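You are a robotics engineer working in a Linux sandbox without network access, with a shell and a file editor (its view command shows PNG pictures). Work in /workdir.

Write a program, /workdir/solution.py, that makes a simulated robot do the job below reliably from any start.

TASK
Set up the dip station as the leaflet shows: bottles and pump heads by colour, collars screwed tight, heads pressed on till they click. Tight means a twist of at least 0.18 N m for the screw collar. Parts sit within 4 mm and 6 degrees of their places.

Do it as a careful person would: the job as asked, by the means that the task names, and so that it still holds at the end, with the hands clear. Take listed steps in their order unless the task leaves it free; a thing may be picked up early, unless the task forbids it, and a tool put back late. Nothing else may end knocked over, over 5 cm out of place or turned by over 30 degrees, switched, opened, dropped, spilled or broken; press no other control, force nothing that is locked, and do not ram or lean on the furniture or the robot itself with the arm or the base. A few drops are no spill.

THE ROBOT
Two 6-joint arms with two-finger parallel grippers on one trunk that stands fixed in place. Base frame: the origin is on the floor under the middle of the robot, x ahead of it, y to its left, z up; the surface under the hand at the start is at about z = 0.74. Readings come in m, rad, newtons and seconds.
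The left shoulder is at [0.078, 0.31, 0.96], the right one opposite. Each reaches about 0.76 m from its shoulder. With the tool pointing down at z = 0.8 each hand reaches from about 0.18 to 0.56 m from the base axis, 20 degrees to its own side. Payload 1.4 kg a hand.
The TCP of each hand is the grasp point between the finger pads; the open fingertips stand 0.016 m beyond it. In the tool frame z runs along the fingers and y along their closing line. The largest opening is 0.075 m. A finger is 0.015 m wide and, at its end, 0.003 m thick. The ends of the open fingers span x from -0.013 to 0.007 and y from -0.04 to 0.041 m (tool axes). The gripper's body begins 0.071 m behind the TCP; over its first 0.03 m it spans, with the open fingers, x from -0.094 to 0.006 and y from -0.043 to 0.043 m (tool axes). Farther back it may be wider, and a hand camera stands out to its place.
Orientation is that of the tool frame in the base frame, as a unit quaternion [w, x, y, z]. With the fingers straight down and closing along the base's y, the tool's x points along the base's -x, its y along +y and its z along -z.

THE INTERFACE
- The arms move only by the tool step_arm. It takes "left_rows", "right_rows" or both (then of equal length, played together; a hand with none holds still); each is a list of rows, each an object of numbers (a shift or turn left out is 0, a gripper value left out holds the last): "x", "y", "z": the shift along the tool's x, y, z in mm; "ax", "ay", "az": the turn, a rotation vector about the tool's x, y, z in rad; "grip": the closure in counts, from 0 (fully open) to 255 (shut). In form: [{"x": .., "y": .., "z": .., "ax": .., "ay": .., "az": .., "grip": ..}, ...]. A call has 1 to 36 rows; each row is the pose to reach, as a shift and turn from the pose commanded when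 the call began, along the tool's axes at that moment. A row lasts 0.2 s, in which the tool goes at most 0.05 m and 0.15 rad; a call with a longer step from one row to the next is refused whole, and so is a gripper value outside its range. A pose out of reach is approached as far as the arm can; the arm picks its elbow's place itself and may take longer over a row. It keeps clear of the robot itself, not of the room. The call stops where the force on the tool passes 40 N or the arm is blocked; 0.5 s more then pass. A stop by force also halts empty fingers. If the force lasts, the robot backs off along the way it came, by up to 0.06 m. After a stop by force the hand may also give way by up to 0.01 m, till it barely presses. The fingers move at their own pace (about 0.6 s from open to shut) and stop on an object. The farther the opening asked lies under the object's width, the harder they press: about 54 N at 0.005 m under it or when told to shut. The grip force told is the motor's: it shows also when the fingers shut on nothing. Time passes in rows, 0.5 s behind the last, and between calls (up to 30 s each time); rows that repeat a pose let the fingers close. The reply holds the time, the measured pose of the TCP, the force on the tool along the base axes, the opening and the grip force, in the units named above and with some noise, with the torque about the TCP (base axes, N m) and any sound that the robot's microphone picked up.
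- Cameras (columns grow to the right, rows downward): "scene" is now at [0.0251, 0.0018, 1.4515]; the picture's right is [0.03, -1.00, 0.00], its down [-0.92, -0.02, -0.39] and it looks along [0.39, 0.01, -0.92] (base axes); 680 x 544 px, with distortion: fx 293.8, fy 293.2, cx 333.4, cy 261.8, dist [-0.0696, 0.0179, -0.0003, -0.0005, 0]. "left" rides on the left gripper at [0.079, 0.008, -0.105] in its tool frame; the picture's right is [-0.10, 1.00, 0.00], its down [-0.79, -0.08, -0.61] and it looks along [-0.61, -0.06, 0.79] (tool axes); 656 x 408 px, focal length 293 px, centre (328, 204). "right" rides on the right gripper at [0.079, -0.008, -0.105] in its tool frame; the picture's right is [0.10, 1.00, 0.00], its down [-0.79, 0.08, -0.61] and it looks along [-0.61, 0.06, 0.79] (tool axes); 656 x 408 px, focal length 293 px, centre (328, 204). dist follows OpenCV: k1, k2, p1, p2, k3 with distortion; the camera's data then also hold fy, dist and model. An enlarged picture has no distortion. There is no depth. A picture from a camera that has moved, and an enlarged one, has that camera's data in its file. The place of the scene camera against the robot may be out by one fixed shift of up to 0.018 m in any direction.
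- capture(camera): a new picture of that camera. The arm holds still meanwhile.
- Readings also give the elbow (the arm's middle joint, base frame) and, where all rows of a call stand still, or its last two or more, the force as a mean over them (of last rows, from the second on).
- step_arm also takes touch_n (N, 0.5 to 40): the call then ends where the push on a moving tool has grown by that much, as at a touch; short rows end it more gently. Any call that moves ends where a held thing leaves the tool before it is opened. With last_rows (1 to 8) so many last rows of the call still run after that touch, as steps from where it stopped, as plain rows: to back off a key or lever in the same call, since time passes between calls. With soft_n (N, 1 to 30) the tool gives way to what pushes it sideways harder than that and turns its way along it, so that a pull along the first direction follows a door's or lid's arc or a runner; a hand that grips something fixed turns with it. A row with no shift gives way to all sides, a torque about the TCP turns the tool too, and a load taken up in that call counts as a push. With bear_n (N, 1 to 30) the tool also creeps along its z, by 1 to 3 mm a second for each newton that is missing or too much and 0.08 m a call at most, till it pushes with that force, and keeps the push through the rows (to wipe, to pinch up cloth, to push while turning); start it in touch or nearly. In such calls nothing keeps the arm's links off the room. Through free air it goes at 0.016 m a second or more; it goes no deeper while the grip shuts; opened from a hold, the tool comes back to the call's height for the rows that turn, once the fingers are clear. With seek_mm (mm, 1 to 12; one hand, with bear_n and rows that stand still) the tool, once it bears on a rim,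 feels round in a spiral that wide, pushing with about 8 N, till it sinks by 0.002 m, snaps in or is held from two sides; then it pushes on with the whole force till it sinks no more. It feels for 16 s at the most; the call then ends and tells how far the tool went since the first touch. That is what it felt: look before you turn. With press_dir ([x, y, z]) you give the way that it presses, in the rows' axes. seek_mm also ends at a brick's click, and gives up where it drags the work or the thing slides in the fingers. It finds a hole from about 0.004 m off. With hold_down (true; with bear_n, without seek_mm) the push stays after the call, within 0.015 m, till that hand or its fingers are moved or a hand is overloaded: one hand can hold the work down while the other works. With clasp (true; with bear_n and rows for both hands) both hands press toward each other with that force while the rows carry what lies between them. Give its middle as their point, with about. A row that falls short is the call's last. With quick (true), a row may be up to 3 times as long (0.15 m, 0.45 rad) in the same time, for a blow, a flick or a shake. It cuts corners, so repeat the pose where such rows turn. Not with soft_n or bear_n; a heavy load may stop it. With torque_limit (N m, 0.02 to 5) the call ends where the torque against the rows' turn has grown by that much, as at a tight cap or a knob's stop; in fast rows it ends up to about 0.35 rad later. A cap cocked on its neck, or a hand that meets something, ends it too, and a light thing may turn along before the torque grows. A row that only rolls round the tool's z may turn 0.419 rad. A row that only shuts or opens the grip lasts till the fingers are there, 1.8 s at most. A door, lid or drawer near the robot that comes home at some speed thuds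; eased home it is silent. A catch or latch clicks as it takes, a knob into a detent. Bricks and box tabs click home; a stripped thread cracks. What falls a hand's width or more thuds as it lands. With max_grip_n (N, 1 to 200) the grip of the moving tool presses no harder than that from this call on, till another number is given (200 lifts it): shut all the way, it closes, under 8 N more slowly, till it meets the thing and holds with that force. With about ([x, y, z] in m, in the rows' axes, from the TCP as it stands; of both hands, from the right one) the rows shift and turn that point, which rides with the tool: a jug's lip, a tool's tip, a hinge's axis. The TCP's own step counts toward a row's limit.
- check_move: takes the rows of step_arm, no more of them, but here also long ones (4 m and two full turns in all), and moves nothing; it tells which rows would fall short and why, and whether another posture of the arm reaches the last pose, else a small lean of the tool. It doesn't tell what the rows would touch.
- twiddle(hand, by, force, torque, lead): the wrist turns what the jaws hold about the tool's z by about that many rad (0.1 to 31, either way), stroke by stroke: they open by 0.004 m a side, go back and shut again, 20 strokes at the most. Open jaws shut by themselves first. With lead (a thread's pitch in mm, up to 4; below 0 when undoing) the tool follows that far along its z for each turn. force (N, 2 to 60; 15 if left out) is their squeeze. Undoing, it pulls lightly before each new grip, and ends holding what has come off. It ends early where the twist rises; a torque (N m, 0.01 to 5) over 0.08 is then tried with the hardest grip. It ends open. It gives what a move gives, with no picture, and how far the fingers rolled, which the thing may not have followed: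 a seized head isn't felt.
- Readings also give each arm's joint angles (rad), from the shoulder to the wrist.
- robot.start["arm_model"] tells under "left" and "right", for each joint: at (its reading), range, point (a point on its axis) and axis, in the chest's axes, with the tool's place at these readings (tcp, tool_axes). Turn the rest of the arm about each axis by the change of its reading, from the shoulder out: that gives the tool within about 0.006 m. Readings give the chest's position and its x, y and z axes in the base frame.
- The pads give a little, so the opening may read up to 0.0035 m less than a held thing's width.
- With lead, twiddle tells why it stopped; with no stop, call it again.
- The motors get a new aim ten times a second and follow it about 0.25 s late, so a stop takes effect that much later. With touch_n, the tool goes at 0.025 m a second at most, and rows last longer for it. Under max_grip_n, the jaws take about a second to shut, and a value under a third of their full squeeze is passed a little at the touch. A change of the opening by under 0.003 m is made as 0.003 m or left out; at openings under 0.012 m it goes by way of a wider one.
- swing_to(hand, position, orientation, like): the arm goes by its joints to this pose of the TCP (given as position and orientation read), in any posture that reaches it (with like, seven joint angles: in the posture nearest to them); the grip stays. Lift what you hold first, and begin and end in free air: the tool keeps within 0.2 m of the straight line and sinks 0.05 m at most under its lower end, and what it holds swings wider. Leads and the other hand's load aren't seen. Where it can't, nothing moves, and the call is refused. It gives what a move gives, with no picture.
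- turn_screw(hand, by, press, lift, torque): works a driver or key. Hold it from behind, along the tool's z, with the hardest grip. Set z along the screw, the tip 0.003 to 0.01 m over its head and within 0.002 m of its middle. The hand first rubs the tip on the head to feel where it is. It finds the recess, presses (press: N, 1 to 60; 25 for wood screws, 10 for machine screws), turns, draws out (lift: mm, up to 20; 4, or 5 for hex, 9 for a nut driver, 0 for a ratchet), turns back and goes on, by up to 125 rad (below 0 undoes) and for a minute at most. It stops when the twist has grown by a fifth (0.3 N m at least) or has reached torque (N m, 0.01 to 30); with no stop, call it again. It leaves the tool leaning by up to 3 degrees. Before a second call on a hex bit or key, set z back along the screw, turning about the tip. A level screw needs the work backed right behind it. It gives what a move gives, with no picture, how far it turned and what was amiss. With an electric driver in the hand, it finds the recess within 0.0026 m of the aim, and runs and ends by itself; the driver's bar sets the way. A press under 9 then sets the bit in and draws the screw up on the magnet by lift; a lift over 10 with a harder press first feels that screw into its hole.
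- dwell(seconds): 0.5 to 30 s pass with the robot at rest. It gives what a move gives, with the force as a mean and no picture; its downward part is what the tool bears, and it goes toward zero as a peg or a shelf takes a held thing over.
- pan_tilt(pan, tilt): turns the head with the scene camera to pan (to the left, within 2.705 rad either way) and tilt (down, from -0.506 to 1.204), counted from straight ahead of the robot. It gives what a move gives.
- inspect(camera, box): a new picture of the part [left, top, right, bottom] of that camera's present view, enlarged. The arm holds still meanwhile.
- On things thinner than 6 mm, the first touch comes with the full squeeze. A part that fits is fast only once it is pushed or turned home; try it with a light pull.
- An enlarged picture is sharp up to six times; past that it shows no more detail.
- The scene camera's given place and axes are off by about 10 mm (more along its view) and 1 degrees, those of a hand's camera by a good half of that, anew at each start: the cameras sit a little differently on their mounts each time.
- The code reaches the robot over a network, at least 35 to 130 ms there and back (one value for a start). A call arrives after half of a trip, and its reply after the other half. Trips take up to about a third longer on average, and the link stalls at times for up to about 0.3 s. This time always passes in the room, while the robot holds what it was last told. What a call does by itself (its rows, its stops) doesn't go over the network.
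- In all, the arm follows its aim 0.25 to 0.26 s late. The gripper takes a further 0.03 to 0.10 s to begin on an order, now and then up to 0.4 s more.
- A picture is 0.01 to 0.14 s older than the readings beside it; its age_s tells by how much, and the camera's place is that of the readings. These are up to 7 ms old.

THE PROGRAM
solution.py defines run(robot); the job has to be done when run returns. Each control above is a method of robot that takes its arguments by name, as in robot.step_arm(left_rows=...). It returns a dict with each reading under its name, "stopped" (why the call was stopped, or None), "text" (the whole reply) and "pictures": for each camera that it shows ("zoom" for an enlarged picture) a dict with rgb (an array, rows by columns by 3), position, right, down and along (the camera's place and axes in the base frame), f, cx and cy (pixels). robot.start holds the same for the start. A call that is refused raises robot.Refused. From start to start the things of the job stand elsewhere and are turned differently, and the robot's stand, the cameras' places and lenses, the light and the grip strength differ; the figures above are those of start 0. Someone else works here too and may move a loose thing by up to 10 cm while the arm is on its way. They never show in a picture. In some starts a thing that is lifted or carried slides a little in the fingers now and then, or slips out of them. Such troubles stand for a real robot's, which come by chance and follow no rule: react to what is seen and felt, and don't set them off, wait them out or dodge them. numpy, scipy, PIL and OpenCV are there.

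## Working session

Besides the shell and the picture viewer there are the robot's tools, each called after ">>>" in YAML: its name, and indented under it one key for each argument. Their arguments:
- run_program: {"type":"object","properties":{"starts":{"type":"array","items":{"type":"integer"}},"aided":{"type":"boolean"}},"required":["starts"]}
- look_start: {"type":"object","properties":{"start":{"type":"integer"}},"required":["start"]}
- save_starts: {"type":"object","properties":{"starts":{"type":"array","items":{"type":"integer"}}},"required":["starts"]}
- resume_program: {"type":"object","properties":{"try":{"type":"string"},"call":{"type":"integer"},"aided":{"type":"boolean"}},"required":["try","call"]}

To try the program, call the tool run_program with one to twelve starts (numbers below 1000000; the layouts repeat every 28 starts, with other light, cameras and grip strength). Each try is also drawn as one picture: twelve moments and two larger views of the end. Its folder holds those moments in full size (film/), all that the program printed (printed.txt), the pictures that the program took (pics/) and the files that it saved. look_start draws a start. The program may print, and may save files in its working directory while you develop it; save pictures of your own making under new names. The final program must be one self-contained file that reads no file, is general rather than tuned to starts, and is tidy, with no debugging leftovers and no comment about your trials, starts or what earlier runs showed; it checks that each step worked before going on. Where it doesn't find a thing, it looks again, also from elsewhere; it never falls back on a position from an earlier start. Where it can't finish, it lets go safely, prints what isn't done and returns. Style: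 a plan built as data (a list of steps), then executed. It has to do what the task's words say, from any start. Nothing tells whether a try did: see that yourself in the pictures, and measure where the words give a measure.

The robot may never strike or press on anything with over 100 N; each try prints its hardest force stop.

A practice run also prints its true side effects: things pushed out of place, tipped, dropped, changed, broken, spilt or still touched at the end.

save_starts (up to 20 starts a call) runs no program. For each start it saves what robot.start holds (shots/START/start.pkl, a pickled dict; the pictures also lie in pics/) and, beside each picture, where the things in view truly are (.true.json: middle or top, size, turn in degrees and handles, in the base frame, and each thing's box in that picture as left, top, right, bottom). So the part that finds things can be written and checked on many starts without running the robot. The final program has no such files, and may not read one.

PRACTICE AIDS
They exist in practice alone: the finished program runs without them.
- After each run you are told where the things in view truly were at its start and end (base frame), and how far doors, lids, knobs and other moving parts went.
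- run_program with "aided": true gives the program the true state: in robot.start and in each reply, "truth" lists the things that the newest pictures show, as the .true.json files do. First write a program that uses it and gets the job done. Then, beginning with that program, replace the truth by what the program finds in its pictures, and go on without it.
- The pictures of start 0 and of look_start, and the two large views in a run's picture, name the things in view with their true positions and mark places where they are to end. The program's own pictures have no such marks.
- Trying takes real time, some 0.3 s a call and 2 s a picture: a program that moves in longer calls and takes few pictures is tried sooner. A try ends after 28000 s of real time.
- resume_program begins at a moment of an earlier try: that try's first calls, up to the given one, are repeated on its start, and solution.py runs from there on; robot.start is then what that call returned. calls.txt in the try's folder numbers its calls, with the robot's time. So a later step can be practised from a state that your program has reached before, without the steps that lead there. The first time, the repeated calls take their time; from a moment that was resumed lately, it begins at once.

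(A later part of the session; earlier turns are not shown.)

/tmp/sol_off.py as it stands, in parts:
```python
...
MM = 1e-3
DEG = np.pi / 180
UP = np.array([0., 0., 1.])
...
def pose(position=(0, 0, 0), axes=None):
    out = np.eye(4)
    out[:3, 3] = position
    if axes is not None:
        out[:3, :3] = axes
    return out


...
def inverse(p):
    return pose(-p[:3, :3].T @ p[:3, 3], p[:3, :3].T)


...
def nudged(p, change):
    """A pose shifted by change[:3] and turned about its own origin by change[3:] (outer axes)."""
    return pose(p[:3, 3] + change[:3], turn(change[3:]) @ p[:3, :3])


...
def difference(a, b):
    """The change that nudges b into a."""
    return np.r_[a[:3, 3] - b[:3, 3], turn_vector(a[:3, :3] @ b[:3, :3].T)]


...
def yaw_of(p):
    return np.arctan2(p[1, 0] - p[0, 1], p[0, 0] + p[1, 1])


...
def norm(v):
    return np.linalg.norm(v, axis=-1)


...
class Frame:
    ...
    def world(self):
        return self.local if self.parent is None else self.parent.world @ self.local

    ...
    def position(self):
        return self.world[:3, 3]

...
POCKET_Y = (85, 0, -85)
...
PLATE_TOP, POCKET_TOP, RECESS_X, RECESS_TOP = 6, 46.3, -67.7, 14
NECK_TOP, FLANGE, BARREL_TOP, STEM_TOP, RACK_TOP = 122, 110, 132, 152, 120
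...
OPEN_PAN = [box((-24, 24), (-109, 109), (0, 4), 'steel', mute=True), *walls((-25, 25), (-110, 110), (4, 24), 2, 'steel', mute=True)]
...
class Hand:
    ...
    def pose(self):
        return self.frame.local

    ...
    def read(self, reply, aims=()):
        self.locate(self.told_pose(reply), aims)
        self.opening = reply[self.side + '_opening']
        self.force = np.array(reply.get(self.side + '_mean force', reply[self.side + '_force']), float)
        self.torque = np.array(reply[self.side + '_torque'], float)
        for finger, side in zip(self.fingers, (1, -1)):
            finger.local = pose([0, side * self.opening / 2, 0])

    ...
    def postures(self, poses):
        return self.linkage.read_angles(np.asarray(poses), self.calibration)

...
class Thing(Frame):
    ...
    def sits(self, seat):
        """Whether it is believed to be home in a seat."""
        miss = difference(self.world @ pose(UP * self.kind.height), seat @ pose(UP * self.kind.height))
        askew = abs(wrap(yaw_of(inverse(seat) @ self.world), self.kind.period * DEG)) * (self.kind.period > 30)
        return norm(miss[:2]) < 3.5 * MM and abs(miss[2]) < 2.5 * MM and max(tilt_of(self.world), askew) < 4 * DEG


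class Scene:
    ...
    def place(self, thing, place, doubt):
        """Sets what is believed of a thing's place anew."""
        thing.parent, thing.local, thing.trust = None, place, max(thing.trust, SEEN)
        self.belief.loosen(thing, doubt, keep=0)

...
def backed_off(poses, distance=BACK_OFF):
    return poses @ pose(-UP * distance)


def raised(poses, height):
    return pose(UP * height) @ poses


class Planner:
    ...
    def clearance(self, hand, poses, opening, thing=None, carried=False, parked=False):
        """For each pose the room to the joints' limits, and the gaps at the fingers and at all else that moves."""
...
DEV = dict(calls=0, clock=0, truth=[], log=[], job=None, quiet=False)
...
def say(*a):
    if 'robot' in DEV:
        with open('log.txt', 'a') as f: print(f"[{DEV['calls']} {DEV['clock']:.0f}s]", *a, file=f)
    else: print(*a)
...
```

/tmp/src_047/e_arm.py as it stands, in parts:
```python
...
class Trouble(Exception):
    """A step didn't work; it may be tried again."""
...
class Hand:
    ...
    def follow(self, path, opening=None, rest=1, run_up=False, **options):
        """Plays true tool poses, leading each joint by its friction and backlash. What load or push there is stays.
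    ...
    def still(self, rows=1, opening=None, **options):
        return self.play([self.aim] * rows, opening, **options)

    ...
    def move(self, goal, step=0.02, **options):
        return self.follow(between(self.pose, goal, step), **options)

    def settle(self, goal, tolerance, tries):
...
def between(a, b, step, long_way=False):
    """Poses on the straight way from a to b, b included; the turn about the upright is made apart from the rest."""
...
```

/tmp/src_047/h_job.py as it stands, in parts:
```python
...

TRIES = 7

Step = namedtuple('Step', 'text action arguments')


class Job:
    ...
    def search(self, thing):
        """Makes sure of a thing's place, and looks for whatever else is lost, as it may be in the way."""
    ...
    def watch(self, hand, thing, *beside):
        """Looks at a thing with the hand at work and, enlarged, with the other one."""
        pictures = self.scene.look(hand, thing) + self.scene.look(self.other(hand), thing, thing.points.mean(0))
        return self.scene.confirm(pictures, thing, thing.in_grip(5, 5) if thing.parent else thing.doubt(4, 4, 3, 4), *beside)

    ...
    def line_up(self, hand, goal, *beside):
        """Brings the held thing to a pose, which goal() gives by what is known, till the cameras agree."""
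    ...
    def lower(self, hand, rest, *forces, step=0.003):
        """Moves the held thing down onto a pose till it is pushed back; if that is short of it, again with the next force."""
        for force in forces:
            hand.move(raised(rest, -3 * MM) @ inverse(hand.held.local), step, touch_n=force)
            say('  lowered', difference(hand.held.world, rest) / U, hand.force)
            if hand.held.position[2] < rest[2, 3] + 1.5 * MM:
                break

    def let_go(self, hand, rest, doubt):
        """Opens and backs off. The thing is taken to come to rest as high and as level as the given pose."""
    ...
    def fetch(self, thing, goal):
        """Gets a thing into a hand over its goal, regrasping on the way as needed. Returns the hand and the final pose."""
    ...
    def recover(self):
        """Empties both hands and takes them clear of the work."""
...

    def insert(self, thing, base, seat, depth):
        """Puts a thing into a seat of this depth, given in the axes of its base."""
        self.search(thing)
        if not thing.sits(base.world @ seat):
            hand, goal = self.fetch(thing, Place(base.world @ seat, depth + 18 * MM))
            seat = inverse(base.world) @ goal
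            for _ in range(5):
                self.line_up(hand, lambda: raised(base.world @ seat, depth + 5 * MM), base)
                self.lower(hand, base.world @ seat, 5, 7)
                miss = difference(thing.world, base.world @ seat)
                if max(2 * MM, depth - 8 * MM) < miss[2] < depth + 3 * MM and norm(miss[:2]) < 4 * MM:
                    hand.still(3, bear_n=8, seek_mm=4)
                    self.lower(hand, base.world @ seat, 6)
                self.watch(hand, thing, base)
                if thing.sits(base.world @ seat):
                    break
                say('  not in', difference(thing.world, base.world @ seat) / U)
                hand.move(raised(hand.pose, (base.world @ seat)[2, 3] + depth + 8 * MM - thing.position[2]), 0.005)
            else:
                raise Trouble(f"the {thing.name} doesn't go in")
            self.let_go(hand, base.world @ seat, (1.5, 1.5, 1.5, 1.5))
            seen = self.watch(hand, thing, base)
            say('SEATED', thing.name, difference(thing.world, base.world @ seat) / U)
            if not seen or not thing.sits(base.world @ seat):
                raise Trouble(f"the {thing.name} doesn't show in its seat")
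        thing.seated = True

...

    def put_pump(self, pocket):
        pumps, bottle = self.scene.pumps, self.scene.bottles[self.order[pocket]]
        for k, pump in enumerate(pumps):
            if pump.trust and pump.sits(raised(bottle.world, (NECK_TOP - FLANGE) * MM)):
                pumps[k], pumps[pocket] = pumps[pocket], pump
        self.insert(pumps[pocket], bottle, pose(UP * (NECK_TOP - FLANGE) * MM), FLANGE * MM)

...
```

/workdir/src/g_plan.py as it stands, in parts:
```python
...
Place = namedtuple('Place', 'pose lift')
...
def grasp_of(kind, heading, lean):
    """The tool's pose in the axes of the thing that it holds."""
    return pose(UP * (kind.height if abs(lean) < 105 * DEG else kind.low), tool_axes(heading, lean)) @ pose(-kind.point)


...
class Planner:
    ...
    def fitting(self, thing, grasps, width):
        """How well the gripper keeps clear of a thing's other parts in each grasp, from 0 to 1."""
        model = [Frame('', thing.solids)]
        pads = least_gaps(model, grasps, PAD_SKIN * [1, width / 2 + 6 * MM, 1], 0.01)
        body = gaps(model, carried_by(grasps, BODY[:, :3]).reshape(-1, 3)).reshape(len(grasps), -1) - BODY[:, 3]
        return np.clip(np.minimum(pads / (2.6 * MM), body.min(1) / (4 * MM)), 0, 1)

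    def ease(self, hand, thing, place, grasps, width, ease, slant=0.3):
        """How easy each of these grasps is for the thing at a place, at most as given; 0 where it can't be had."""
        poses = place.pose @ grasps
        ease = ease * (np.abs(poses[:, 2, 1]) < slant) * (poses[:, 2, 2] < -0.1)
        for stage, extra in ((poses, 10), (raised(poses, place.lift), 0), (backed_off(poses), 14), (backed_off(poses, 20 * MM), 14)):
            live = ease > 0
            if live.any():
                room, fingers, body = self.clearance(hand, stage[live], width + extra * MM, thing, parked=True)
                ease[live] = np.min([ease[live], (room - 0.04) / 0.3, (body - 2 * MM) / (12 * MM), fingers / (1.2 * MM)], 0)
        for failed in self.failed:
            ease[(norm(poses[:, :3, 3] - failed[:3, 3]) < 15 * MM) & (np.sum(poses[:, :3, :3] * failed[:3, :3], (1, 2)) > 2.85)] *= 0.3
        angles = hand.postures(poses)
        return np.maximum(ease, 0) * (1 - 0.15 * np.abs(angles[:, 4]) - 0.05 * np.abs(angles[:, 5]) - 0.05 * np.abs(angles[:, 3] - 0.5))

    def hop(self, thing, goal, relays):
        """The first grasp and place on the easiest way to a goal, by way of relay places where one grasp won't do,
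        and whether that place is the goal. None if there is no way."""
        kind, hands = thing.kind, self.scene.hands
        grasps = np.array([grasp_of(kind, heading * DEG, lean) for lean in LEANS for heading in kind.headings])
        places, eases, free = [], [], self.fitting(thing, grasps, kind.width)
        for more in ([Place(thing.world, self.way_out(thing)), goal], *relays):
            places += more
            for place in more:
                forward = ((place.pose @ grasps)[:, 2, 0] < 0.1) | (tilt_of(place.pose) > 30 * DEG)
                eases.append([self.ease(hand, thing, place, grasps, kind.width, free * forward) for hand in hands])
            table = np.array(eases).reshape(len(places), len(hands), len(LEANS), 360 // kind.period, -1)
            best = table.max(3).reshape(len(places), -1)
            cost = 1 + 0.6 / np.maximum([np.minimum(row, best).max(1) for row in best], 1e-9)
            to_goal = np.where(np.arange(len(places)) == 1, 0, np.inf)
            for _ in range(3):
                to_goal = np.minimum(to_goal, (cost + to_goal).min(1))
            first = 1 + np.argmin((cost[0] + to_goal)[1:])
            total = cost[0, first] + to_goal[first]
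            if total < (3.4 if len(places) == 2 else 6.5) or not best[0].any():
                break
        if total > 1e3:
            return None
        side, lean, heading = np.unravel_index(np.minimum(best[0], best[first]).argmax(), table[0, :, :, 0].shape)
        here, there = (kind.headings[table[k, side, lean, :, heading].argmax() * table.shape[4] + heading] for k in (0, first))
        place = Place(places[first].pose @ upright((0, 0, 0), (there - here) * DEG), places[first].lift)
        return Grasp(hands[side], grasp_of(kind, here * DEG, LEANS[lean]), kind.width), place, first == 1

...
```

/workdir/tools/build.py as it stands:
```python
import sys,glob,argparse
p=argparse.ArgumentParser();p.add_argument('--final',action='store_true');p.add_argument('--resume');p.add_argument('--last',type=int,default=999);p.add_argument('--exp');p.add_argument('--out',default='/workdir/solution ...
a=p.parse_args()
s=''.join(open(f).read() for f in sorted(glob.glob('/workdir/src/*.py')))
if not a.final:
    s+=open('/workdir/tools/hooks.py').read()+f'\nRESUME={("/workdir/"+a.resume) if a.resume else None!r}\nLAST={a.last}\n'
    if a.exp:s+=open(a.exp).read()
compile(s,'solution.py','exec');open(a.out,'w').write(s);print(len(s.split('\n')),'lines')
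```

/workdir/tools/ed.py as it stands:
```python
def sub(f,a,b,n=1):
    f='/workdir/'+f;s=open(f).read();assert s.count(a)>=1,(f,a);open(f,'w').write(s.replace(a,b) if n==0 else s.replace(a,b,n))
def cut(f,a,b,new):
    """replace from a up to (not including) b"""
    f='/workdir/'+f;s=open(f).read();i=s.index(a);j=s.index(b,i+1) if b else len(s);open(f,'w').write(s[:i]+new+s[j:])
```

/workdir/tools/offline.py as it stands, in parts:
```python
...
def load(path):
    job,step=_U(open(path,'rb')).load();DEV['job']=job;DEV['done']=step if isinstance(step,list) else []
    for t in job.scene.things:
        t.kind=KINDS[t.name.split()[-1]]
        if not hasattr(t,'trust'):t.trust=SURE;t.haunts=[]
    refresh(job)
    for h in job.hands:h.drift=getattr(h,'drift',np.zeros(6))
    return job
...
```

```bash
cd /workdir && for d in runs/04[4-8]_*; do n=$(grep -c "passed its limit\|blocked" $d/log.txt); [ $n -gt 0 ] && { echo "$d $n"; grep -m2 -B3 "passed its limit\|blocked" $d/log.txt | cut -c1-170; }; done
```

```text
runs/047_start29 2
[668 1190s]    robot: right stopped in row 3 (right hand): TOUCH 
[669 1190s]   look right  0.86 285 [-1.1  0.6  0.2 -0.3  0.2 -0.2]  0.2s
[669 1190s]   confirm yellow head True 0.88 126 w0.83 m0.98  moved [ 0.  -0.1 -0.2  0.2  0.   0.1] err [ 0.4 -1.4  0.4] yaw -24.2 tilt 84
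[671 1194s]    robot: right stopped in row 5 (right hand): the arm was blocked (hand on something outside); the commanded pose is now the measured one ['stops so far: 1']
[672 1196s]    robot: right stopped in row 5 (right hand): the arm was blocked (hand on something outside); the commanded pose is now the measured one ['stops so far: 2']
runs/047_start30 2
[511 1183s]   look right zoom 0.92 897 [-0.   0.2  0.2 -0.1 -0.   0.1]  0.3s
[511 1183s] IDENTIFIED pump 1 of 24 0.53 112 c-0.00 False tilt 89 [ -49.6 -107.2   20.6] err [-67.7  49.4 -72.5] yaw 5.7 tilt 0
[511 1183s] RESCUE pump right w 16 tool z [0.02, 0.68, -0.73] slant -0.25 [-3.   0.8 89.4]
[512 1196s]    robot: right stopped in row 20 (right hand): the force on the tool passed its limit at 40 N (the readings are from after the stop); the commanded pose is n
[512 1196s] TROUBLE the right hand was stopped on its way: stopped in row 20 (right hand): the force on the tool passed its limit at 40 N (the readings are from after the
runs/048_start37 65
[285 490s]   look left zoom 0.90 1144 [-0.5 -1.1 -0.8 -0.   0.2  0. ]  0.5s
[285 490s]   confirm pan True 0.68 355 w0.28 m1.00 WIDE 0.82 438 w0.81 m1.00 moved [ 0.7 -1.9  0.9 -1.7  0.   0.2] err [-0.4 -0.3  0.1] yaw -0.4 tilt 3
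[285 490s]   line up [11.2 -7.3 17.1 -0.1 -3.9 -0.3]
[287 495s]    robot: right stopped in row 5 (right hand): the force on the tool passed its limit at 49 N (the readings are from after the stop); the commanded pose is now
--
[295 507s]   lowered [-1.   0.1  9.  -0.1  0.6 -0.1] [-3.  -0.2 -1.3]
[296 508s]    robot: right stopped in row 3 (right hand): TOUCH ['stops so far: 1, the hardest at 49 N']
[296 508s]   lowered [-3.  -0.6  6.  -0.1  0.6  0.1] [3.4 1.2 1.5]
[297 519s]    robot: right stopped in row 3 (right hand): the force on the tool passed its limit at 40 N (the readings are from after the stop); the commanded pose is now
```

```bash
cd /workdir && sed -i 's/for stage, extra in ((poses, 10), (raised/for stage, extra in ((poses, 8), (raised/' src/g_plan.py && cat > /tmp/p2.py <<'E'
exec(open('/workdir/tools/offline.py').read())
for run in sys.argv[1:]:
    ck=sorted(f for f in os.listdir(run) if f.startswith('ck_'))[3]
    job=load(run+'/'+ck);sc=job.scene;P=job.planner;t=sc.pan;kind=t.kind
    goal=Place(sc.station.world@pose(np.array([RECESS_X,0,PLATE_TOP])*MM),26*MM)
    leans=np.arange(0,81,10)
    print(run,'station',sc.station.position/MM,yaw_of(sc.station.world)/DEG,'base',sc.hands[0].linkage.base/MM,sc.hands[0].linkage.lengths/MM,sc.hands[0].linkage.wrist/MM)
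    for h,hd in zip(sc.hands,(270,90)):
        g=np.array([grasp_of(kind,hd*DEG,l*DEG) for l in leans])
        free=P.fitting(t,g,kind.width);fw=(goal.pose@g)[:,2,0]<.1
        A=h.postures(goal.pose@g)
        print('  ',h.side,'ease',' '.join('%2d'%(100*v) for v in P.ease(h,t,goal,g,kind.width,free*fw)),' elbow',' '.join('%2d'%v for v in A[:,2]/DEG),' swing',' '.join('%2d'%v for v in A[:,4]/DEG),'free',free.round(1))
E
python /tmp/p2.py runs/048_start37 runs/048_start36 runs/047_start28 runs/046_start{1,4,13,10} runs/048_start{40,56,59}
```

```text
runs/048_start37 station [608.8  -2.1 739.9] 0.21749478885181178 base [ 60.1 299.9 960. ] [ 19.9 264.  252.2  73.9] [ -44.     0.  -166.3]
   left ease  0  0  0  0  0  0  0  0  0  elbow  0  0  0 14 34 45 53 60 65  swing  0  8 17 26 35 45 54 63 71 free [1.  1.  1.  1.  1.  1.  1.  0.2 0. ]
   right ease  0  0  0  0 10 19  0  0  0  elbow  0  0  0  0 23 37 47 54 60  swing  0 -7 -16 -26 -35 -45 -54 -63 -71 free [1.  1.  1.  1.  1.  1.  1.  0.2 0. ]
runs/048_start36 station [612.4 -20.3 739.9] -1.5801175139037908 base [ 60.  299.9 960.1] [ 20.  264.  252.2  74. ] [ -44.    -0.  -166.3]
   left ease  0  0  0 15 10 19  0  0  0  elbow  0  0  0 25 40 50 57 64 69  swing  0  8 16 25 35 44 54 63 70 free [1.  1.  1.  1.  1.  1.  1.  0.2 0. ]
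   right ease  0  0  0  0 10 19  0  0  0  elbow  0  0  0 19 36 47 55 61 67  swing  0 -8 -17 -26 -35 -45 -54 -63 -71 free [1.  1.  1.  1.  1.  1.  1.  0.2 0. ]
runs/047_start28 station [621.8   1.6 739.9] 1.327920088994087 base [ 60.1 300.1 960. ] [ 20.  264.  252.2  74. ] [ -44.     0.  -166.2]
   left ease  0  0  0  9  0  0  0  0  0  elbow  0  0  0 23 39 50 57 64 69  swing  0  7 16 25 34 44 53 62 70 free [1.  1.  1.  1.  1.  1.  1.  0.2 0. ]
   right ease  0  0  0 46 10 19  0  0  0  elbow  0  0 20 39 50 59 65 71 76  swing  0 -8 -17 -26 -35 -45 -54 -63 -71 free [1.  1.  1.  1.  1.  1.  1.  0.2 0. ]
runs/046_start1 station [630.2   0.  739.9] 1.3203025189022648 base [ 60. 300. 960.] [ 20.  264.  252.2  74. ] [ -44.     0.1 -166.3]
   left ease  0  0  0 20 10  0  0  0  0  elbow  0  0  0 27 42 51 59 65 70  swing  0  7 16 25 34 44 53 62 70 free [1.  1.  1.  1.  1.  1.  1.  0.2 0. ]
   right ease  0  0  0  0 10 19  0  0  0  elbow  0  0  0  8 31 43 51 58 64  swing -1 -10 -18 -28 -37 -47 -56 -65 -73 free [1.  1.  1.  1.  1.  1.  1.  0.2 0. ]
runs/046_start4 station [627.2 -28.5 739.9] -1.4411093706256228 base [ 60.1 300.1 959.9] [ 20.  264.  252.2  74. ] [ -44.     0.  -166.3]
   left ease  0  0  0 30  0  0  0  0  0  elbow  0  0  0 31 44 54 61 67 72  swing -1  6 15 24 33 42 52 61 68 free [1.  1.  1.  1.  1.  1.  1.  0.2 0. ]
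   right ease  0  0  0  3 10 19  0  0  0  elbow  0  0  0 21 37 47 55 61 67  swing -3 -12 -21 -30 -39 -49 -58 -67 -75 free [1.  1.  1.  1.  1.  1.  1.  0.2 0. ]
runs/046_start13 station [622.   -8.2 739.9] 0.8546123562981675 base [ 60.1 300.2 960. ] [ 20.  264.  252.2  74.1] [ -44.     0.1 -166.3]
   left ease  0  0  0 21  0  0  0  0  0  elbow  0  0  0 27 42 51 59 65 70  swing -1  7 15 25 34 43 53 62 69 free [1.  1.  1.  1.  1.  1.  1.  0.2 0. ]
   right ease  0  0  0 42 10 19  0  0  0  elbow  0  0 13 35 47 56 63 69 74  swing  2 -6 -15 -24 -33 -43 -52 -61 -69 free [1.  1.  1.  1.  1.  1.  1.  0.2 0. ]
runs/046_start10 station [609.8   0.3 739.9] 0.28637496246453387 base [ 60.  300.  960.1] [ 20.  264.  252.2  74. ] [ -44.    -0.  -166.4]
   left ease  0  0  0  0  0  0  0  0  0  elbow  0  0  0 11 33 44 52 59 65  swing  0  7 16 25 34 44 53 62 70 free [1.  1.  1.  1.  1.  1.  1.  0.2 0. ]
   right ease  0  0  0 27 10 19  0  0  0  elbow  0  0  0 30 43 53 60 66 71  swing  0 -8 -17 -26 -35 -45 -54 -63 -71 free [1.  1.  1.  1.  1.  1.  1.  0.2 0. ]
runs/048_start40 station [616.8  -1.5 739.9] 0.2165248839239643 base [ 60.2 299.9 960. ] [ 20.  264.  252.3  74. ] [ -44.    -0.1 -166.3]
   left ease  0  0  0  0 10 19  0  0  0  elbow  0  0  0 19 37 47 55 62 67  swing -1  7 15 25 34 44 53 62 70 free [1.  1.  1.  1.  1.  1.  1.  0.2 0. ]
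   right ease  0  0  0  6 10 19  0  0  0  elbow  0  0  0 22 38 49 56 63 68  swing -1 -9 -18 -27 -36 -46 -55 -64 -72 free [1.  1.  1.  1.  1.  1.  1.  0.2 0. ]
runs/048_start56 station [617.9  -1.4 739.9] 0.7420435650353766 base [ 60.2 300.  960. ] [ 20.  264.  252.3  74. ] [ -44.    -0.  -166.3]
   left ease  0  0  0  7  0  0  0  0  0  elbow  0  0  0 22 38 49 56 63 68  swing  0  7 16 25 34 44 53 62 70 free [1.  1.  1.  1.  1.  1.  1.  0.2 0. ]
   right ease  0  0  1 46 10 19  0  0  0  elbow  0  0 21 39 51 59 66 72 76  swing  0 -8 -17 -26 -35 -45 -54 -63 -71 free [1.  1.  1.  1.  1.  1.  1.  0.2 0. ]
runs/048_start59 station [607.5 -15.8 739.9] -2.326818336842005 base [ 59.9 300.  960. ] [ 20.  264.  252.3  74.1] [ -44.     0.  -166.3]
   left ease  0  0  0 12 10 19  0  0  0  elbow  0  0  0 24 39 49 57 63 69  swing -1  6 15 24 33 43 52 61 69 free [1.  1.  1.  1.  1.  1.  1.  0.2 0. ]
   right ease  0  0  0  0 10 19  0  0  0  elbow  0  0  0  0 28 41 49 57 62  swing  0 -7 -16 -25 -35 -44 -54 -62 -70 free [1.  1.  1.  1.  1.  1.  1.  0.2 0. ]
```

```bash
cd /workdir && cat > /tmp/p3.py <<'E'
exec(open('/workdir/tools/offline.py').read())
for run in sys.argv[1:]:
    ck=sorted(f for f in os.listdir(run) if f.startswith('ck_'))[3]
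    job=load(run+'/'+ck);sc=job.scene;P=job.planner;t=sc.pan;kind=t.kind
    goal=Place(sc.station.world@pose(np.array([RECESS_X,0,PLATE_TOP])*MM),26*MM)
    leans=np.arange(20,71,10)
    print(run)
    for h,hd in zip(sc.hands,(270,90)):
        g=np.array([grasp_of(kind,hd*DEG,l*DEG) for l in leans]);poses=goal.pose@g
        for nm,(stage, extra) in zip(('at','lift','back45','back20'),((poses, 8), (raised(poses, goal.lift), 0), (backed_off(poses), 14), (backed_off(poses, 20 * MM), 14))):
            r,f,b=P.clearance(h,stage,kind.width+extra*MM,t,parked=True)
            print('  ',h.side,nm,'room',(100*r).round(),'fingers',f/MM,'body',b/MM)
E
python /tmp/p3.py runs/048_start37 runs/046_start4
```

```text
runs/048_start37
   left at room [-10.   2.  20.  30.  34.  19.] fingers [ 0.   1.1  1.   1.1  1.1 -1.8] body [  0.   18.   18.   18.   -1.1 -28.9]
   left lift room [-10.  -4.  18.  29.  34.  19.] fingers [0.  0.  7.4 7.2 6.3 5.3] body [ 0.  0. 18. 18. 18. -3.]
   left back45 room [-10.   7.  23.  32.  31.  14.] fingers [ 0.  10.9  5.6  5.   2.6 -1.7] body [  0.   18.    1.7  -9.3 -14.1 -17. ]
   left back20 room [-10.   5.  22.  31.  33.  17.] fingers [0.  0.7 0.2 0.3 0.3 0. ] body [  0.   18.   17.7   9.8   6.  -22.2]
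   right at room [-10. -10.  11.  23.  31.  19.] fingers [ 0.   0.   1.   1.1  1.1 -1.8] body [  0.    0.   18.   15.   -6.6 -33. ]
   right lift room [-10. -10.   8.  22.  31.  19.] fingers [0.  0.  7.4 7.2 6.3 5.3] body [ 0.   0.  18.  18.  14.2 -7.1]
   right back45 room [-10. -10.  15.  26.  32.  15.] fingers [ 0.   0.   5.6  5.   2.6 -1.7] body [  0.    0.   18.   18.   -1.5 -17.7]
   right back20 room [-10. -10.  13.  25.  32.  17.] fingers [0.  0.  0.2 0.3 0.3 0. ] body [  0.    0.   18.   16.6  -1.9 -26.3]
runs/046_start4
   left at room [-10.  17.  29.  37.  39.  23.] fingers [ 0.   1.1  1.   1.1  1.1 -1.8] body [  0.   18.   18.   18.   -2.4 -26.9]
   left lift room [-10.  15.  28.  36.  39.  23.] fingers [0.  8.2 7.4 7.2 6.3 5.3] body [ 0.  18.  18.  18.  18.  -3.9]
   left back45 room [-10.  20.  31.  40.  35.  18.] fingers [ 0.  10.9  5.6  5.   2.6 -1.7] body [  0.   18.    0.5 -10.6 -15.7 -18.9]
   left back20 room [-10.  19.  30.  39.  37.  21.] fingers [0.  0.7 0.1 0.3 0.3 0. ] body [  0.   18.   16.5   8.5   5.7 -20.1]
   right at room [-10.   9.  23.  32.  27.  12.] fingers [ 0.   1.1  1.   1.1  1.1 -1.8] body [  0.   18.   13.2   7.4  -4.6 -26.7]
   right lift room [-10.   5.  21.  31.  27.  12.] fingers [0.  8.2 7.4 7.2 6.3 5.3] body [ 0.  18.  18.  17.6  7.1 -5.5]
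   right back45 room [-10.  12.  26.  34.  24.   7.] fingers [ 0.  10.9  5.6  5.   2.6 -1.7] body [  0.   18.   18.   18.    3.6 -13.3]
   right back20 room [-10.  11.  24.  33.  26.   9.] fingers [0.  0.7 0.1 0.3 0.3 0. ] body [  0.   18.   18.   18.   -8.8 -19.9]
```

```bash
cd /workdir && cat > /tmp/e.py <<'E'
import sys; sys.path.insert(0,'/workdir/tools')
from ed import *
G,H,A='src/g_plan.py','src/h_job.py','src/e_arm.py'
sub(G,'''    def ease(self, hand, thing, place, grasps, width, ease, slant=0.3):
        """How easy each of these grasps is for the thing at a place, at most as given; 0 where it can't be had."""
''','''    def ease(self, hand, thing, place, grasps, width, ease, slant=0.3, play=14):
        """How easy each of these grasps is for the thing at a place, at most as given; 0 where it can't be had.
        The open fingers come or go with this play, in mm."""
''')
sub(G,'''for stage, extra in ((poses, 8), (raised(poses, place.lift), 0), (backed_off(poses), 14), (backed_off(poses, 20 * MM), 14)):''',
'''for stage, extra in ((poses, min(play, 10)), (raised(poses, place.lift), 0), (backed_off(poses), play),
                             (backed_off(poses, 20 * MM), play)):''')
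sub(G,'''                eases.append([self.ease(hand, thing, place, grasps, kind.width, free * forward) for hand in hands])''',
'''                eases.append([self.ease(hand, thing, place, grasps, kind.width, free * forward, play=8 if place is goal else 14)
                              for hand in hands])''')
sub(A,'''        return self.follow(between(self.pose, goal, step), **options)
''','''        reply = self.follow(between(self.pose, goal, step), **options)
        if any(word in (reply['stopped'] or '') for word in ('passed its limit', 'blocked')):
            raise Trouble(f'the {self.side} hand ran into something')
        return reply
''')
cut(H,'    def insert(self, thing, base, seat, depth):','    def put_pump(self','''    def sink_in(self, hand, base, seat, depth):
        """Lowers the held thing straight into its seat, and feels for the way if it lands on the rim."""
        self.line_up(hand, lambda: raised(base.world @ seat, depth + 5 * MM), base)
        self.lower(hand, base.world @ seat, 5, 7)
        miss = difference(hand.held.world, base.world @ seat)
        if depth - 8 * MM < miss[2] < depth + 3 * MM and norm(miss[:2]) < 4 * MM:
            hand.still(3, bear_n=8, seek_mm=4)
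            self.lower(hand, base.world @ seat, 6)

    def tip_in(self, hand, base, seat, _):
        """Dips the near corner of the pan into its recess, draws it against the two walls there, and lays it flat."""
        out = np.sign(hand.pose[1, 2])
        way = [nudged(seat, np.array([x * MM, out * y * MM, z * MM, out * roll * DEG, pitch * DEG, 0])) for x, y, z, roll, pitch in TIP_IN]
        self.line_up(hand, lambda: base.world @ way[0], base)
        tools = [base.world @ place @ inverse(hand.held.local) for place in way]
        hand.follow(np.concatenate([between(a, b, 3 * MM) for a, b in zip(tools, tools[1:])]), touch_n=14)
        say('  tipped', difference(hand.held.world, base.world @ seat) / U, hand.force)
        self.lower(hand, base.world @ seat, 6)

    def insert(self, thing, base, seat, depth, way_in):
        """Puts a thing into a seat of this depth, given in the axes of its base."""
        self.search(thing)
        if not thing.sits(base.world @ seat):
            hand, goal = self.fetch(thing, Place(base.world @ seat, depth + 18 * MM))
            seat = inverse(base.world) @ goal
            for _ in range(5):
                way_in(hand, base, seat, depth)
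                self.watch(hand, thing, base)
                if thing.sits(base.world @ seat):
                    break
                say('  not in', difference(thing.world, base.world @ seat) / U)
                hand.move(raised(hand.pose, (base.world @ seat)[2, 3] + depth + 8 * MM - thing.position[2]), 0.005)
            else:
                raise Trouble(f"the {thing.name} doesn't go in")
            self.let_go(hand, base.world @ seat, (1.5, 1.5, 1.5, 1.5))
            seen = self.watch(hand, thing, base)
            say('SEATED', thing.name, difference(thing.world, base.world @ seat) / U)
            if not seen or not thing.sits(base.world @ seat):
                raise Trouble(f"the {thing.name} doesn't show in its seat")
        thing.seated = True

    def put_pan(self):
        self.insert(self.scene.pan, self.scene.station, pose(np.array([RECESS_X, 0, PLATE_TOP]) * MM),
                    (RECESS_TOP - PLATE_TOP) * MM, self.tip_in)
        self.scene.pan.solids = OPEN_PAN

    def put_bottle(self, pocket):
        self.insert(self.scene.bottles[self.order[pocket]], self.scene.station,
                    pose(np.array([0, POCKET_Y[pocket], PLATE_TOP]) * MM), (POCKET_TOP - PLATE_TOP) * MM, self.sink_in)

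''')
sub(H,'''self.insert(pumps[pocket], bottle, pose(UP * (NECK_TOP - FLANGE) * MM), FLANGE * MM)''','''self.insert(pumps[pocket], bottle, pose(UP * (NECK_TOP - FLANGE) * MM), FLANGE * MM, self.sink_in)''')
sub(H,'''TRIES = 7
''','''TRIES = 7

# The pan's way into its recess: x, y (away from the hand) and z from its seat in mm, roll and pitch in degrees.
TIP_IN = ((3, 3, 18, 1.2, -6), (3, 3, 6, 1.2, -6), (3, -3, 5, .6, -6), (3, -3, 3, 0, -6), (-3, -3, 3, 0, -6), (-2, -2, 0, 0, 0))
''')
E
cat tools/ed.py; python /tmp/e.py && grep -n "def put_pump" src/h_job.py
cat > tools/exp_pan.py <<'E'

def experiment(job):
    sc = job.scene; thing, base = sc.pan, sc.station; seat = pose(np.array([RECESS_X, 0, PLATE_TOP]) * MM); depth = 8 * MM
    for k in range(6):
        try:
            if not thing.parent:
                hand, goal = job.fetch(thing, Place(base.world @ pose(np.array([RECESS_X, 0, PLATE_TOP]) * MM), depth + 18 * MM))
                seat = inverse(base.world) @ goal
            job.tip_in(hand, base, seat, depth)
            job.watch(hand, thing, base)
            t = [t for t in DEV['truth'] if 'pan' in t['name']][0]
            say('RESULT', thing.sits(base.world @ seat), difference(thing.world, base.world @ seat) / U, 'true', (np.array(t['centre']) - [.5403, 0, .758]) / MM, t['tilt'], t['yaw'])
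            hand.move(raised(hand.pose, (base.world @ seat)[2, 3] + depth + 12 * MM - thing.position[2]), 0.005)
        except Trouble as e:
            say('TROUBLE', e); job.recover()
E
python tools/build.py --last 3 --exp tools/exp_pan.py
```

```text
def sub(f,a,b,n=1):
    f='/workdir/'+f;s=open(f).read();assert s.count(a)>=1,(f,a);open(f,'w').write(s.replace(a,b) if n==0 else s.replace(a,b,n))
def cut(f,a,b,new):
    """replace from a up to (not including) b"""
    f='/workdir/'+f;s=open(f).read();i=s.index(a);j=s.index(b,i+1) if b else len(s);open(f,'w').write(s[:i]+new+s[j:])
328:    def put_pump(self, pocket):
2279 lines
```

>>> run_program:
  starts: [37,57,60,62,63,64]
  aided: true

```text
start 37: the program ran to its end; ended at 275 s after 154 calls; force stops 0; side effects: dip pan is still touched; picture: runs/049_start37/film.png
truly, at the start (base frame, m): drip pan middle [0.354, 0.173, 0.752], turned -53.0 degrees; red dip bottle middle [0.654, 0.244, 0.801], turned -97.0 degrees; pump middle [0.628, -0.24, 0.826], turned -90.0 degrees; yellow dip bottle middle [0.555, 0.226, 0.801], turned -95.0 degrees; pump middle [0.628, -0.3, 0.826], turned -90.0 degrees; green dip bottle middle [0.478, 0.392, 0.801], turned -93.0 degrees; pump middle [0.628, -0.36, 0.826], turned -90.0 degrees; screw collar middle [0.55, -0.21, 0.749], turned -69.0 degrees; red pump head middle [0.379, -0.275, 0.752], turned 165.0 degrees; screw collar middle [0.487, -0.268, 0.749], turned -110.0 degrees; yellow pump head middle [0.385, -0.371, 0.752], turned 166.0 degrees; screw collar middle [0.529, -0.39, 0.749], turned -117.0 degrees; green pump head middle [0.368, -0.087, 0.752], turned -158.0 degrees
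truly, at the end (base frame, m): drip pan middle [0.538, -0.001, 0.78], turned -90.0 degrees; red dip bottle middle [0.654, 0.244, 0.801], turned -97.0 degrees; yellow dip bottle middle [0.555, 0.226, 0.801], turned -95.0 degrees; pump middle [0.628, -0.3, 0.826], turned -90.0 degrees; green dip bottle middle [0.478, 0.392, 0.801], turned -93.0 degrees; pump middle [0.628, -0.36, 0.826], turned -90.0 degrees; screw collar middle [0.55, -0.21, 0.749], turned -69.0 degrees; red pump head middle [0.379, -0.275, 0.752], turned 165.0 degrees; screw collar middle [0.487, -0.268, 0.749], turned -110.0 degrees; yellow pump head middle [0.385, -0.371, 0.752], turned 166.0 degrees; green pump head middle [0.368, -0.087, 0.752], turned -158.0 degrees; leaflet middle [0.808, 0.234, 0.873], turned -87.0 degrees

start 57: the program ran to its end; ended at 230 s after 142 calls; force stops 0; side effects: dip pan is still touched; picture: runs/049_start57/film.png
truly, at the start (base frame, m): drip pan middle [0.398, 0.123, 0.752], turned -114.0 degrees; red dip bottle middle [0.609, 0.307, 0.801], turned -68.0 degrees; pump middle [0.628, -0.24, 0.826], turned -90.0 degrees; yellow dip bottle middle [0.527, 0.228, 0.801], turned -75.0 degrees; pump middle [0.628, -0.3, 0.826], turned -90.0 degrees; green dip bottle middle [0.437, 0.414, 0.801], turned -55.0 degrees; pump middle [0.628, -0.36, 0.826], turned -90.0 degrees; screw collar middle [0.574, -0.196, 0.749], turned -110.0 degrees; red pump head middle [0.306, -0.145, 0.752], turned 164.0 degrees; screw collar middle [0.511, -0.21, 0.749], turned -99.0 degrees; yellow pump head middle [0.468, -0.339, 0.752], turned 160.0 degrees; screw collar middle [0.571, -0.333, 0.749], turned -67.0 degrees; green pump head middle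 [0.352, -0.053, 0.752], turned -156.0 degrees
truly, at the end (base frame, m): drip pan middle [0.54, 0.0, 0.777], turned -90.0 degrees; pump middle [0.628, -0.24, 0.826], turned -90.0 degrees; yellow dip bottle middle [0.527, 0.228, 0.801], turned -75.0 degrees; pump middle [0.628, -0.3, 0.826], turned -90.0 degrees; green dip bottle middle [0.437, 0.414, 0.801], turned -55.0 degrees; pump middle [0.628, -0.36, 0.826], turned -90.0 degrees; screw collar middle [0.574, -0.196, 0.749], turned -110.0 degrees; red pump head middle [0.306, -0.145, 0.752], turned 164.0 degrees; screw collar middle [0.511, -0.21, 0.749], turned -99.0 degrees; yellow pump head middle [0.468, -0.339, 0.752], turned 160.0 degrees; screw collar middle [0.571, -0.333, 0.749], turned -67.0 degrees; green pump head middle [0.352, -0.053, 0.752], turned -156.0 degrees; leaflet middle [0.785, 0.307, 0.873], turned -82.0 degrees

start 60: the program ran to its end; ended at 267 s after 160 calls; force stops 0; side effects: dip pan is still touched; picture: runs/049_start60/film.png
truly, at the start (base frame, m): drip pan middle [0.376, 0.125, 0.752], turned -66.0 degrees; red dip bottle middle [0.541, 0.3, 0.801], turned -94.0 degrees; pump middle [0.628, -0.24, 0.826], turned -90.0 degrees; yellow dip bottle middle [0.547, 0.222, 0.801], turned -87.0 degrees; pump middle [0.628, -0.3, 0.826], turned -90.0 degrees; green dip bottle middle [0.457, 0.387, 0.801], turned -104.0 degrees; pump middle [0.628, -0.36, 0.826], turned -90.0 degrees; screw collar middle [0.388, -0.084, 0.749], turned -88.0 degrees; red pump head middle [0.357, -0.262, 0.752], turned 178.0 degrees; screw collar middle [0.526, -0.174, 0.749], turned -91.0 degrees; yellow pump head middle [0.413, -0.395, 0.752], turned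 -175.0 degrees; screw collar middle [0.527, -0.358, 0.749], turned -92.0 degrees; green pump head middle [0.438, -0.21, 0.752], turned -180.0 degrees
truly, at the end (base frame, m): drip pan middle [0.535, 0.0, 0.77], turned -90.0 degrees; red dip bottle middle [0.541, 0.3, 0.801], turned -94.0 degrees; pump middle [0.628, -0.24, 0.826], turned -90.0 degrees; yellow dip bottle middle [0.547, 0.222, 0.801], turned -87.0 degrees; pump middle [0.628, -0.3, 0.826], turned -90.0 degrees; green dip bottle middle [0.457, 0.387, 0.801], turned -104.0 degrees; pump middle [0.628, -0.36, 0.826], turned -90.0 degrees; screw collar middle [0.388, -0.084, 0.749], turned -88.0 degrees; red pump head middle [0.357, -0.262, 0.752], turned 178.0 degrees; screw collar middle [0.526, -0.174, 0.749], turned -91.0 degrees; screw collar middle [0.527, -0.358, 0.749], turned -92.0 degrees; green pump head middle [0.438, -0.21, 0.752], turned -180.0 degrees; leaflet middle [0.741, 0.261, 0.873], turned -83.0 degrees

start 62: the program ran to its end; ended at 261 s after 161 calls; force stops 0; side effects: dip pan is still touched; picture: runs/049_start62/film.png
truly, at the start (base frame, m): drip pan middle [0.361, 0.167, 0.752], turned -102.0 degrees; red dip bottle middle [0.657, 0.293, 0.801], turned -74.0 degrees; pump middle [0.628, -0.24, 0.826], turned -90.0 degrees; yellow dip bottle middle [0.532, 0.234, 0.801], turned -101.0 degrees; pump middle [0.628, -0.3, 0.826], turned -90.0 degrees; green dip bottle middle [0.57, 0.38, 0.801], turned -52.0 degrees; pump middle [0.628, -0.36, 0.826], turned -90.0 degrees; screw collar middle [0.403, -0.075, 0.749], turned -93.0 degrees; red pump head middle [0.315, -0.223, 0.752], turned -169.0 degrees; screw collar middle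 [0.518, -0.213, 0.749], turned -83.0 degrees; yellow pump head middle [0.444, -0.371, 0.752], turned -151.0 degrees; screw collar middle [0.518, -0.298, 0.749], turned -87.0 degrees; green pump head middle [0.409, -0.169, 0.752], turned 177.0 degrees
truly, at the end (base frame, m): drip pan middle [0.536, 0.0, 0.772], turned -89.0 degrees; red dip bottle middle [0.657, 0.293, 0.801], turned -74.0 degrees; pump middle [0.628, -0.24, 0.826], turned -90.0 degrees; yellow dip bottle middle [0.532, 0.234, 0.801], turned -101.0 degrees; pump middle [0.628, -0.3, 0.826], turned -90.0 degrees; green dip bottle middle [0.57, 0.38, 0.801], turned -52.0 degrees; pump middle [0.628, -0.36, 0.826], turned -90.0 degrees; screw collar middle [0.403, -0.075, 0.749], turned -93.0 degrees; red pump head middle [0.315, -0.223, 0.752], turned -169.0 degrees; screw collar middle [0.518, -0.213, 0.749], turned -83.0 degrees; yellow pump head middle [0.444, -0.371, 0.752], turned -151.0 degrees; screw collar middle [0.518, -0.298, 0.749], turned -87.0 degrees; green pump head middle [0.409, -0.169, 0.752], turned 177.0 degrees; leaflet middle [0.814, 0.266, 0.873], turned -90.0 degrees

start 63: the program ran to its end; ended at 249 s after 154 calls; force stops 0; side effects: dip pan is still touched; picture: runs/049_start63/film.png
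truly, at the start (base frame, m): drip pan middle [0.411, 0.24, 0.752], turned -121.0 degrees; red dip bottle middle [0.648, 0.204, 0.801], turned -76.0 degrees; pump middle [0.628, -0.24, 0.826], turned -90.0 degrees; yellow dip bottle middle [0.563, 0.221, 0.801], turned -74.0 degrees; pump middle [0.628, -0.3, 0.826], turned -90.0 degrees; green dip bottle middle [0.435, 0.396, 0.801], turned -70.0 degrees; pump middle [0.628, -0.36, 0.826], turned -90.0 degrees; screw collar middle [0.518, -0.212, 0.749], turned -106.0 degrees; red pump head middle [0.4, -0.289, 0.752], turned -173.0 degrees; screw collar middle [0.516, -0.279, 0.749], turned -96.0 degrees; yellow pump head middle [0.443, -0.401, 0.752], turned 163.0 degrees; screw collar middle [0.548, -0.392, 0.749], turned -96.0 degrees; green pump head middle [0.405, -0.052, 0.752], turned -126.0 degrees
truly, at the end (base frame, m): drip pan middle [0.538, 0.002, 0.776], turned -90.0 degrees; red dip bottle middle [0.648, 0.204, 0.801], turned -76.0 degrees; pump middle [0.628, -0.24, 0.826], turned -90.0 degrees; yellow dip bottle middle [0.563, 0.221, 0.801], turned -74.0 degrees; pump middle [0.628, -0.3, 0.826], turned -90.0 degrees; green dip bottle middle [0.435, 0.396, 0.801], turned -70.0 degrees; pump middle [0.628, -0.36, 0.826], turned -90.0 degrees; screw collar middle [0.518, -0.212, 0.749], turned -106.0 degrees; red pump head middle [0.4, -0.289, 0.752], turned -173.0 degrees; screw collar middle [0.516, -0.279, 0.749], turned -96.0 degrees; yellow pump head middle [0.443, -0.401, 0.752], turned 163.0 degrees; screw collar middle [0.548, -0.392, 0.749], turned -96.0 degrees; green pump head middle [0.405, -0.052, 0.752], turned -126.0 degrees; leaflet middle [0.849, 0.196, 0.873], turned -96.0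 degrees

start 64: the program ran to its end; ended at 259 s after 167 calls; force stops 0; side effects: none; picture: runs/049_start64/film.png
truly, at the start (base frame, m): drip pan middle [0.412, 0.22, 0.752], turned -83.0 degrees; red dip bottle middle [0.686, 0.201, 0.801], turned -87.0 degrees; pump middle [0.628, -0.24, 0.826], turned -90.0 degrees; yellow dip bottle middle [0.535, 0.243, 0.801], turned -69.0 degrees; pump middle [0.628, -0.3, 0.826], turned -90.0 degrees; green dip bottle middle [0.584, 0.395, 0.801], turned -70.0 degrees; pump middle [0.628, -0.36, 0.826], turned -90.0 degrees; screw collar middle [0.516, -0.211, 0.749], turned -64.0 degrees; red pump head middle [0.367, -0.214, 0.752], turned -147.0 degrees; screw collar middle [0.538, -0.275, 0.749], turned -88.0 degrees; yellow pump head middle [0.467, -0.4, 0.752], turned 169.0 degrees; screw collar middle [0.555, -0.394, 0.749], turned -90.0 degrees; green pump head middle [0.445, -0.068, 0.752], turned -151.0 degrees
truly, at the end (base frame, m): drip pan middle [0.338, 0.002, 0.752], turned -89.0 degrees; red dip bottle middle [0.686, 0.201, 0.801], turned -87.0 degrees; pump middle [0.628, -0.24, 0.826], turned -90.0 degrees; yellow dip bottle middle [0.535, 0.243, 0.801], turned -69.0 degrees; pump middle [0.628, -0.3, 0.826], turned -90.0 degrees; green dip bottle middle [0.584, 0.395, 0.801], turned -70.0 degrees; pump middle [0.628, -0.36, 0.826], turned -90.0 degrees; screw collar middle [0.516, -0.211, 0.749], turned -64.0 degrees; red pump head middle [0.367, -0.214, 0.752], turned -147.0 degrees; screw collar middle [0.538, -0.275, 0.749], turned -88.0 degrees; yellow pump head middle [0.467, -0.4, 0.752], turned 169.0 degrees; screw collar middle [0.555, -0.394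, 0.749], turned -90.0 degrees; green pump head middle [0.445, -0.068, 0.752], turned -151.0 degrees
```

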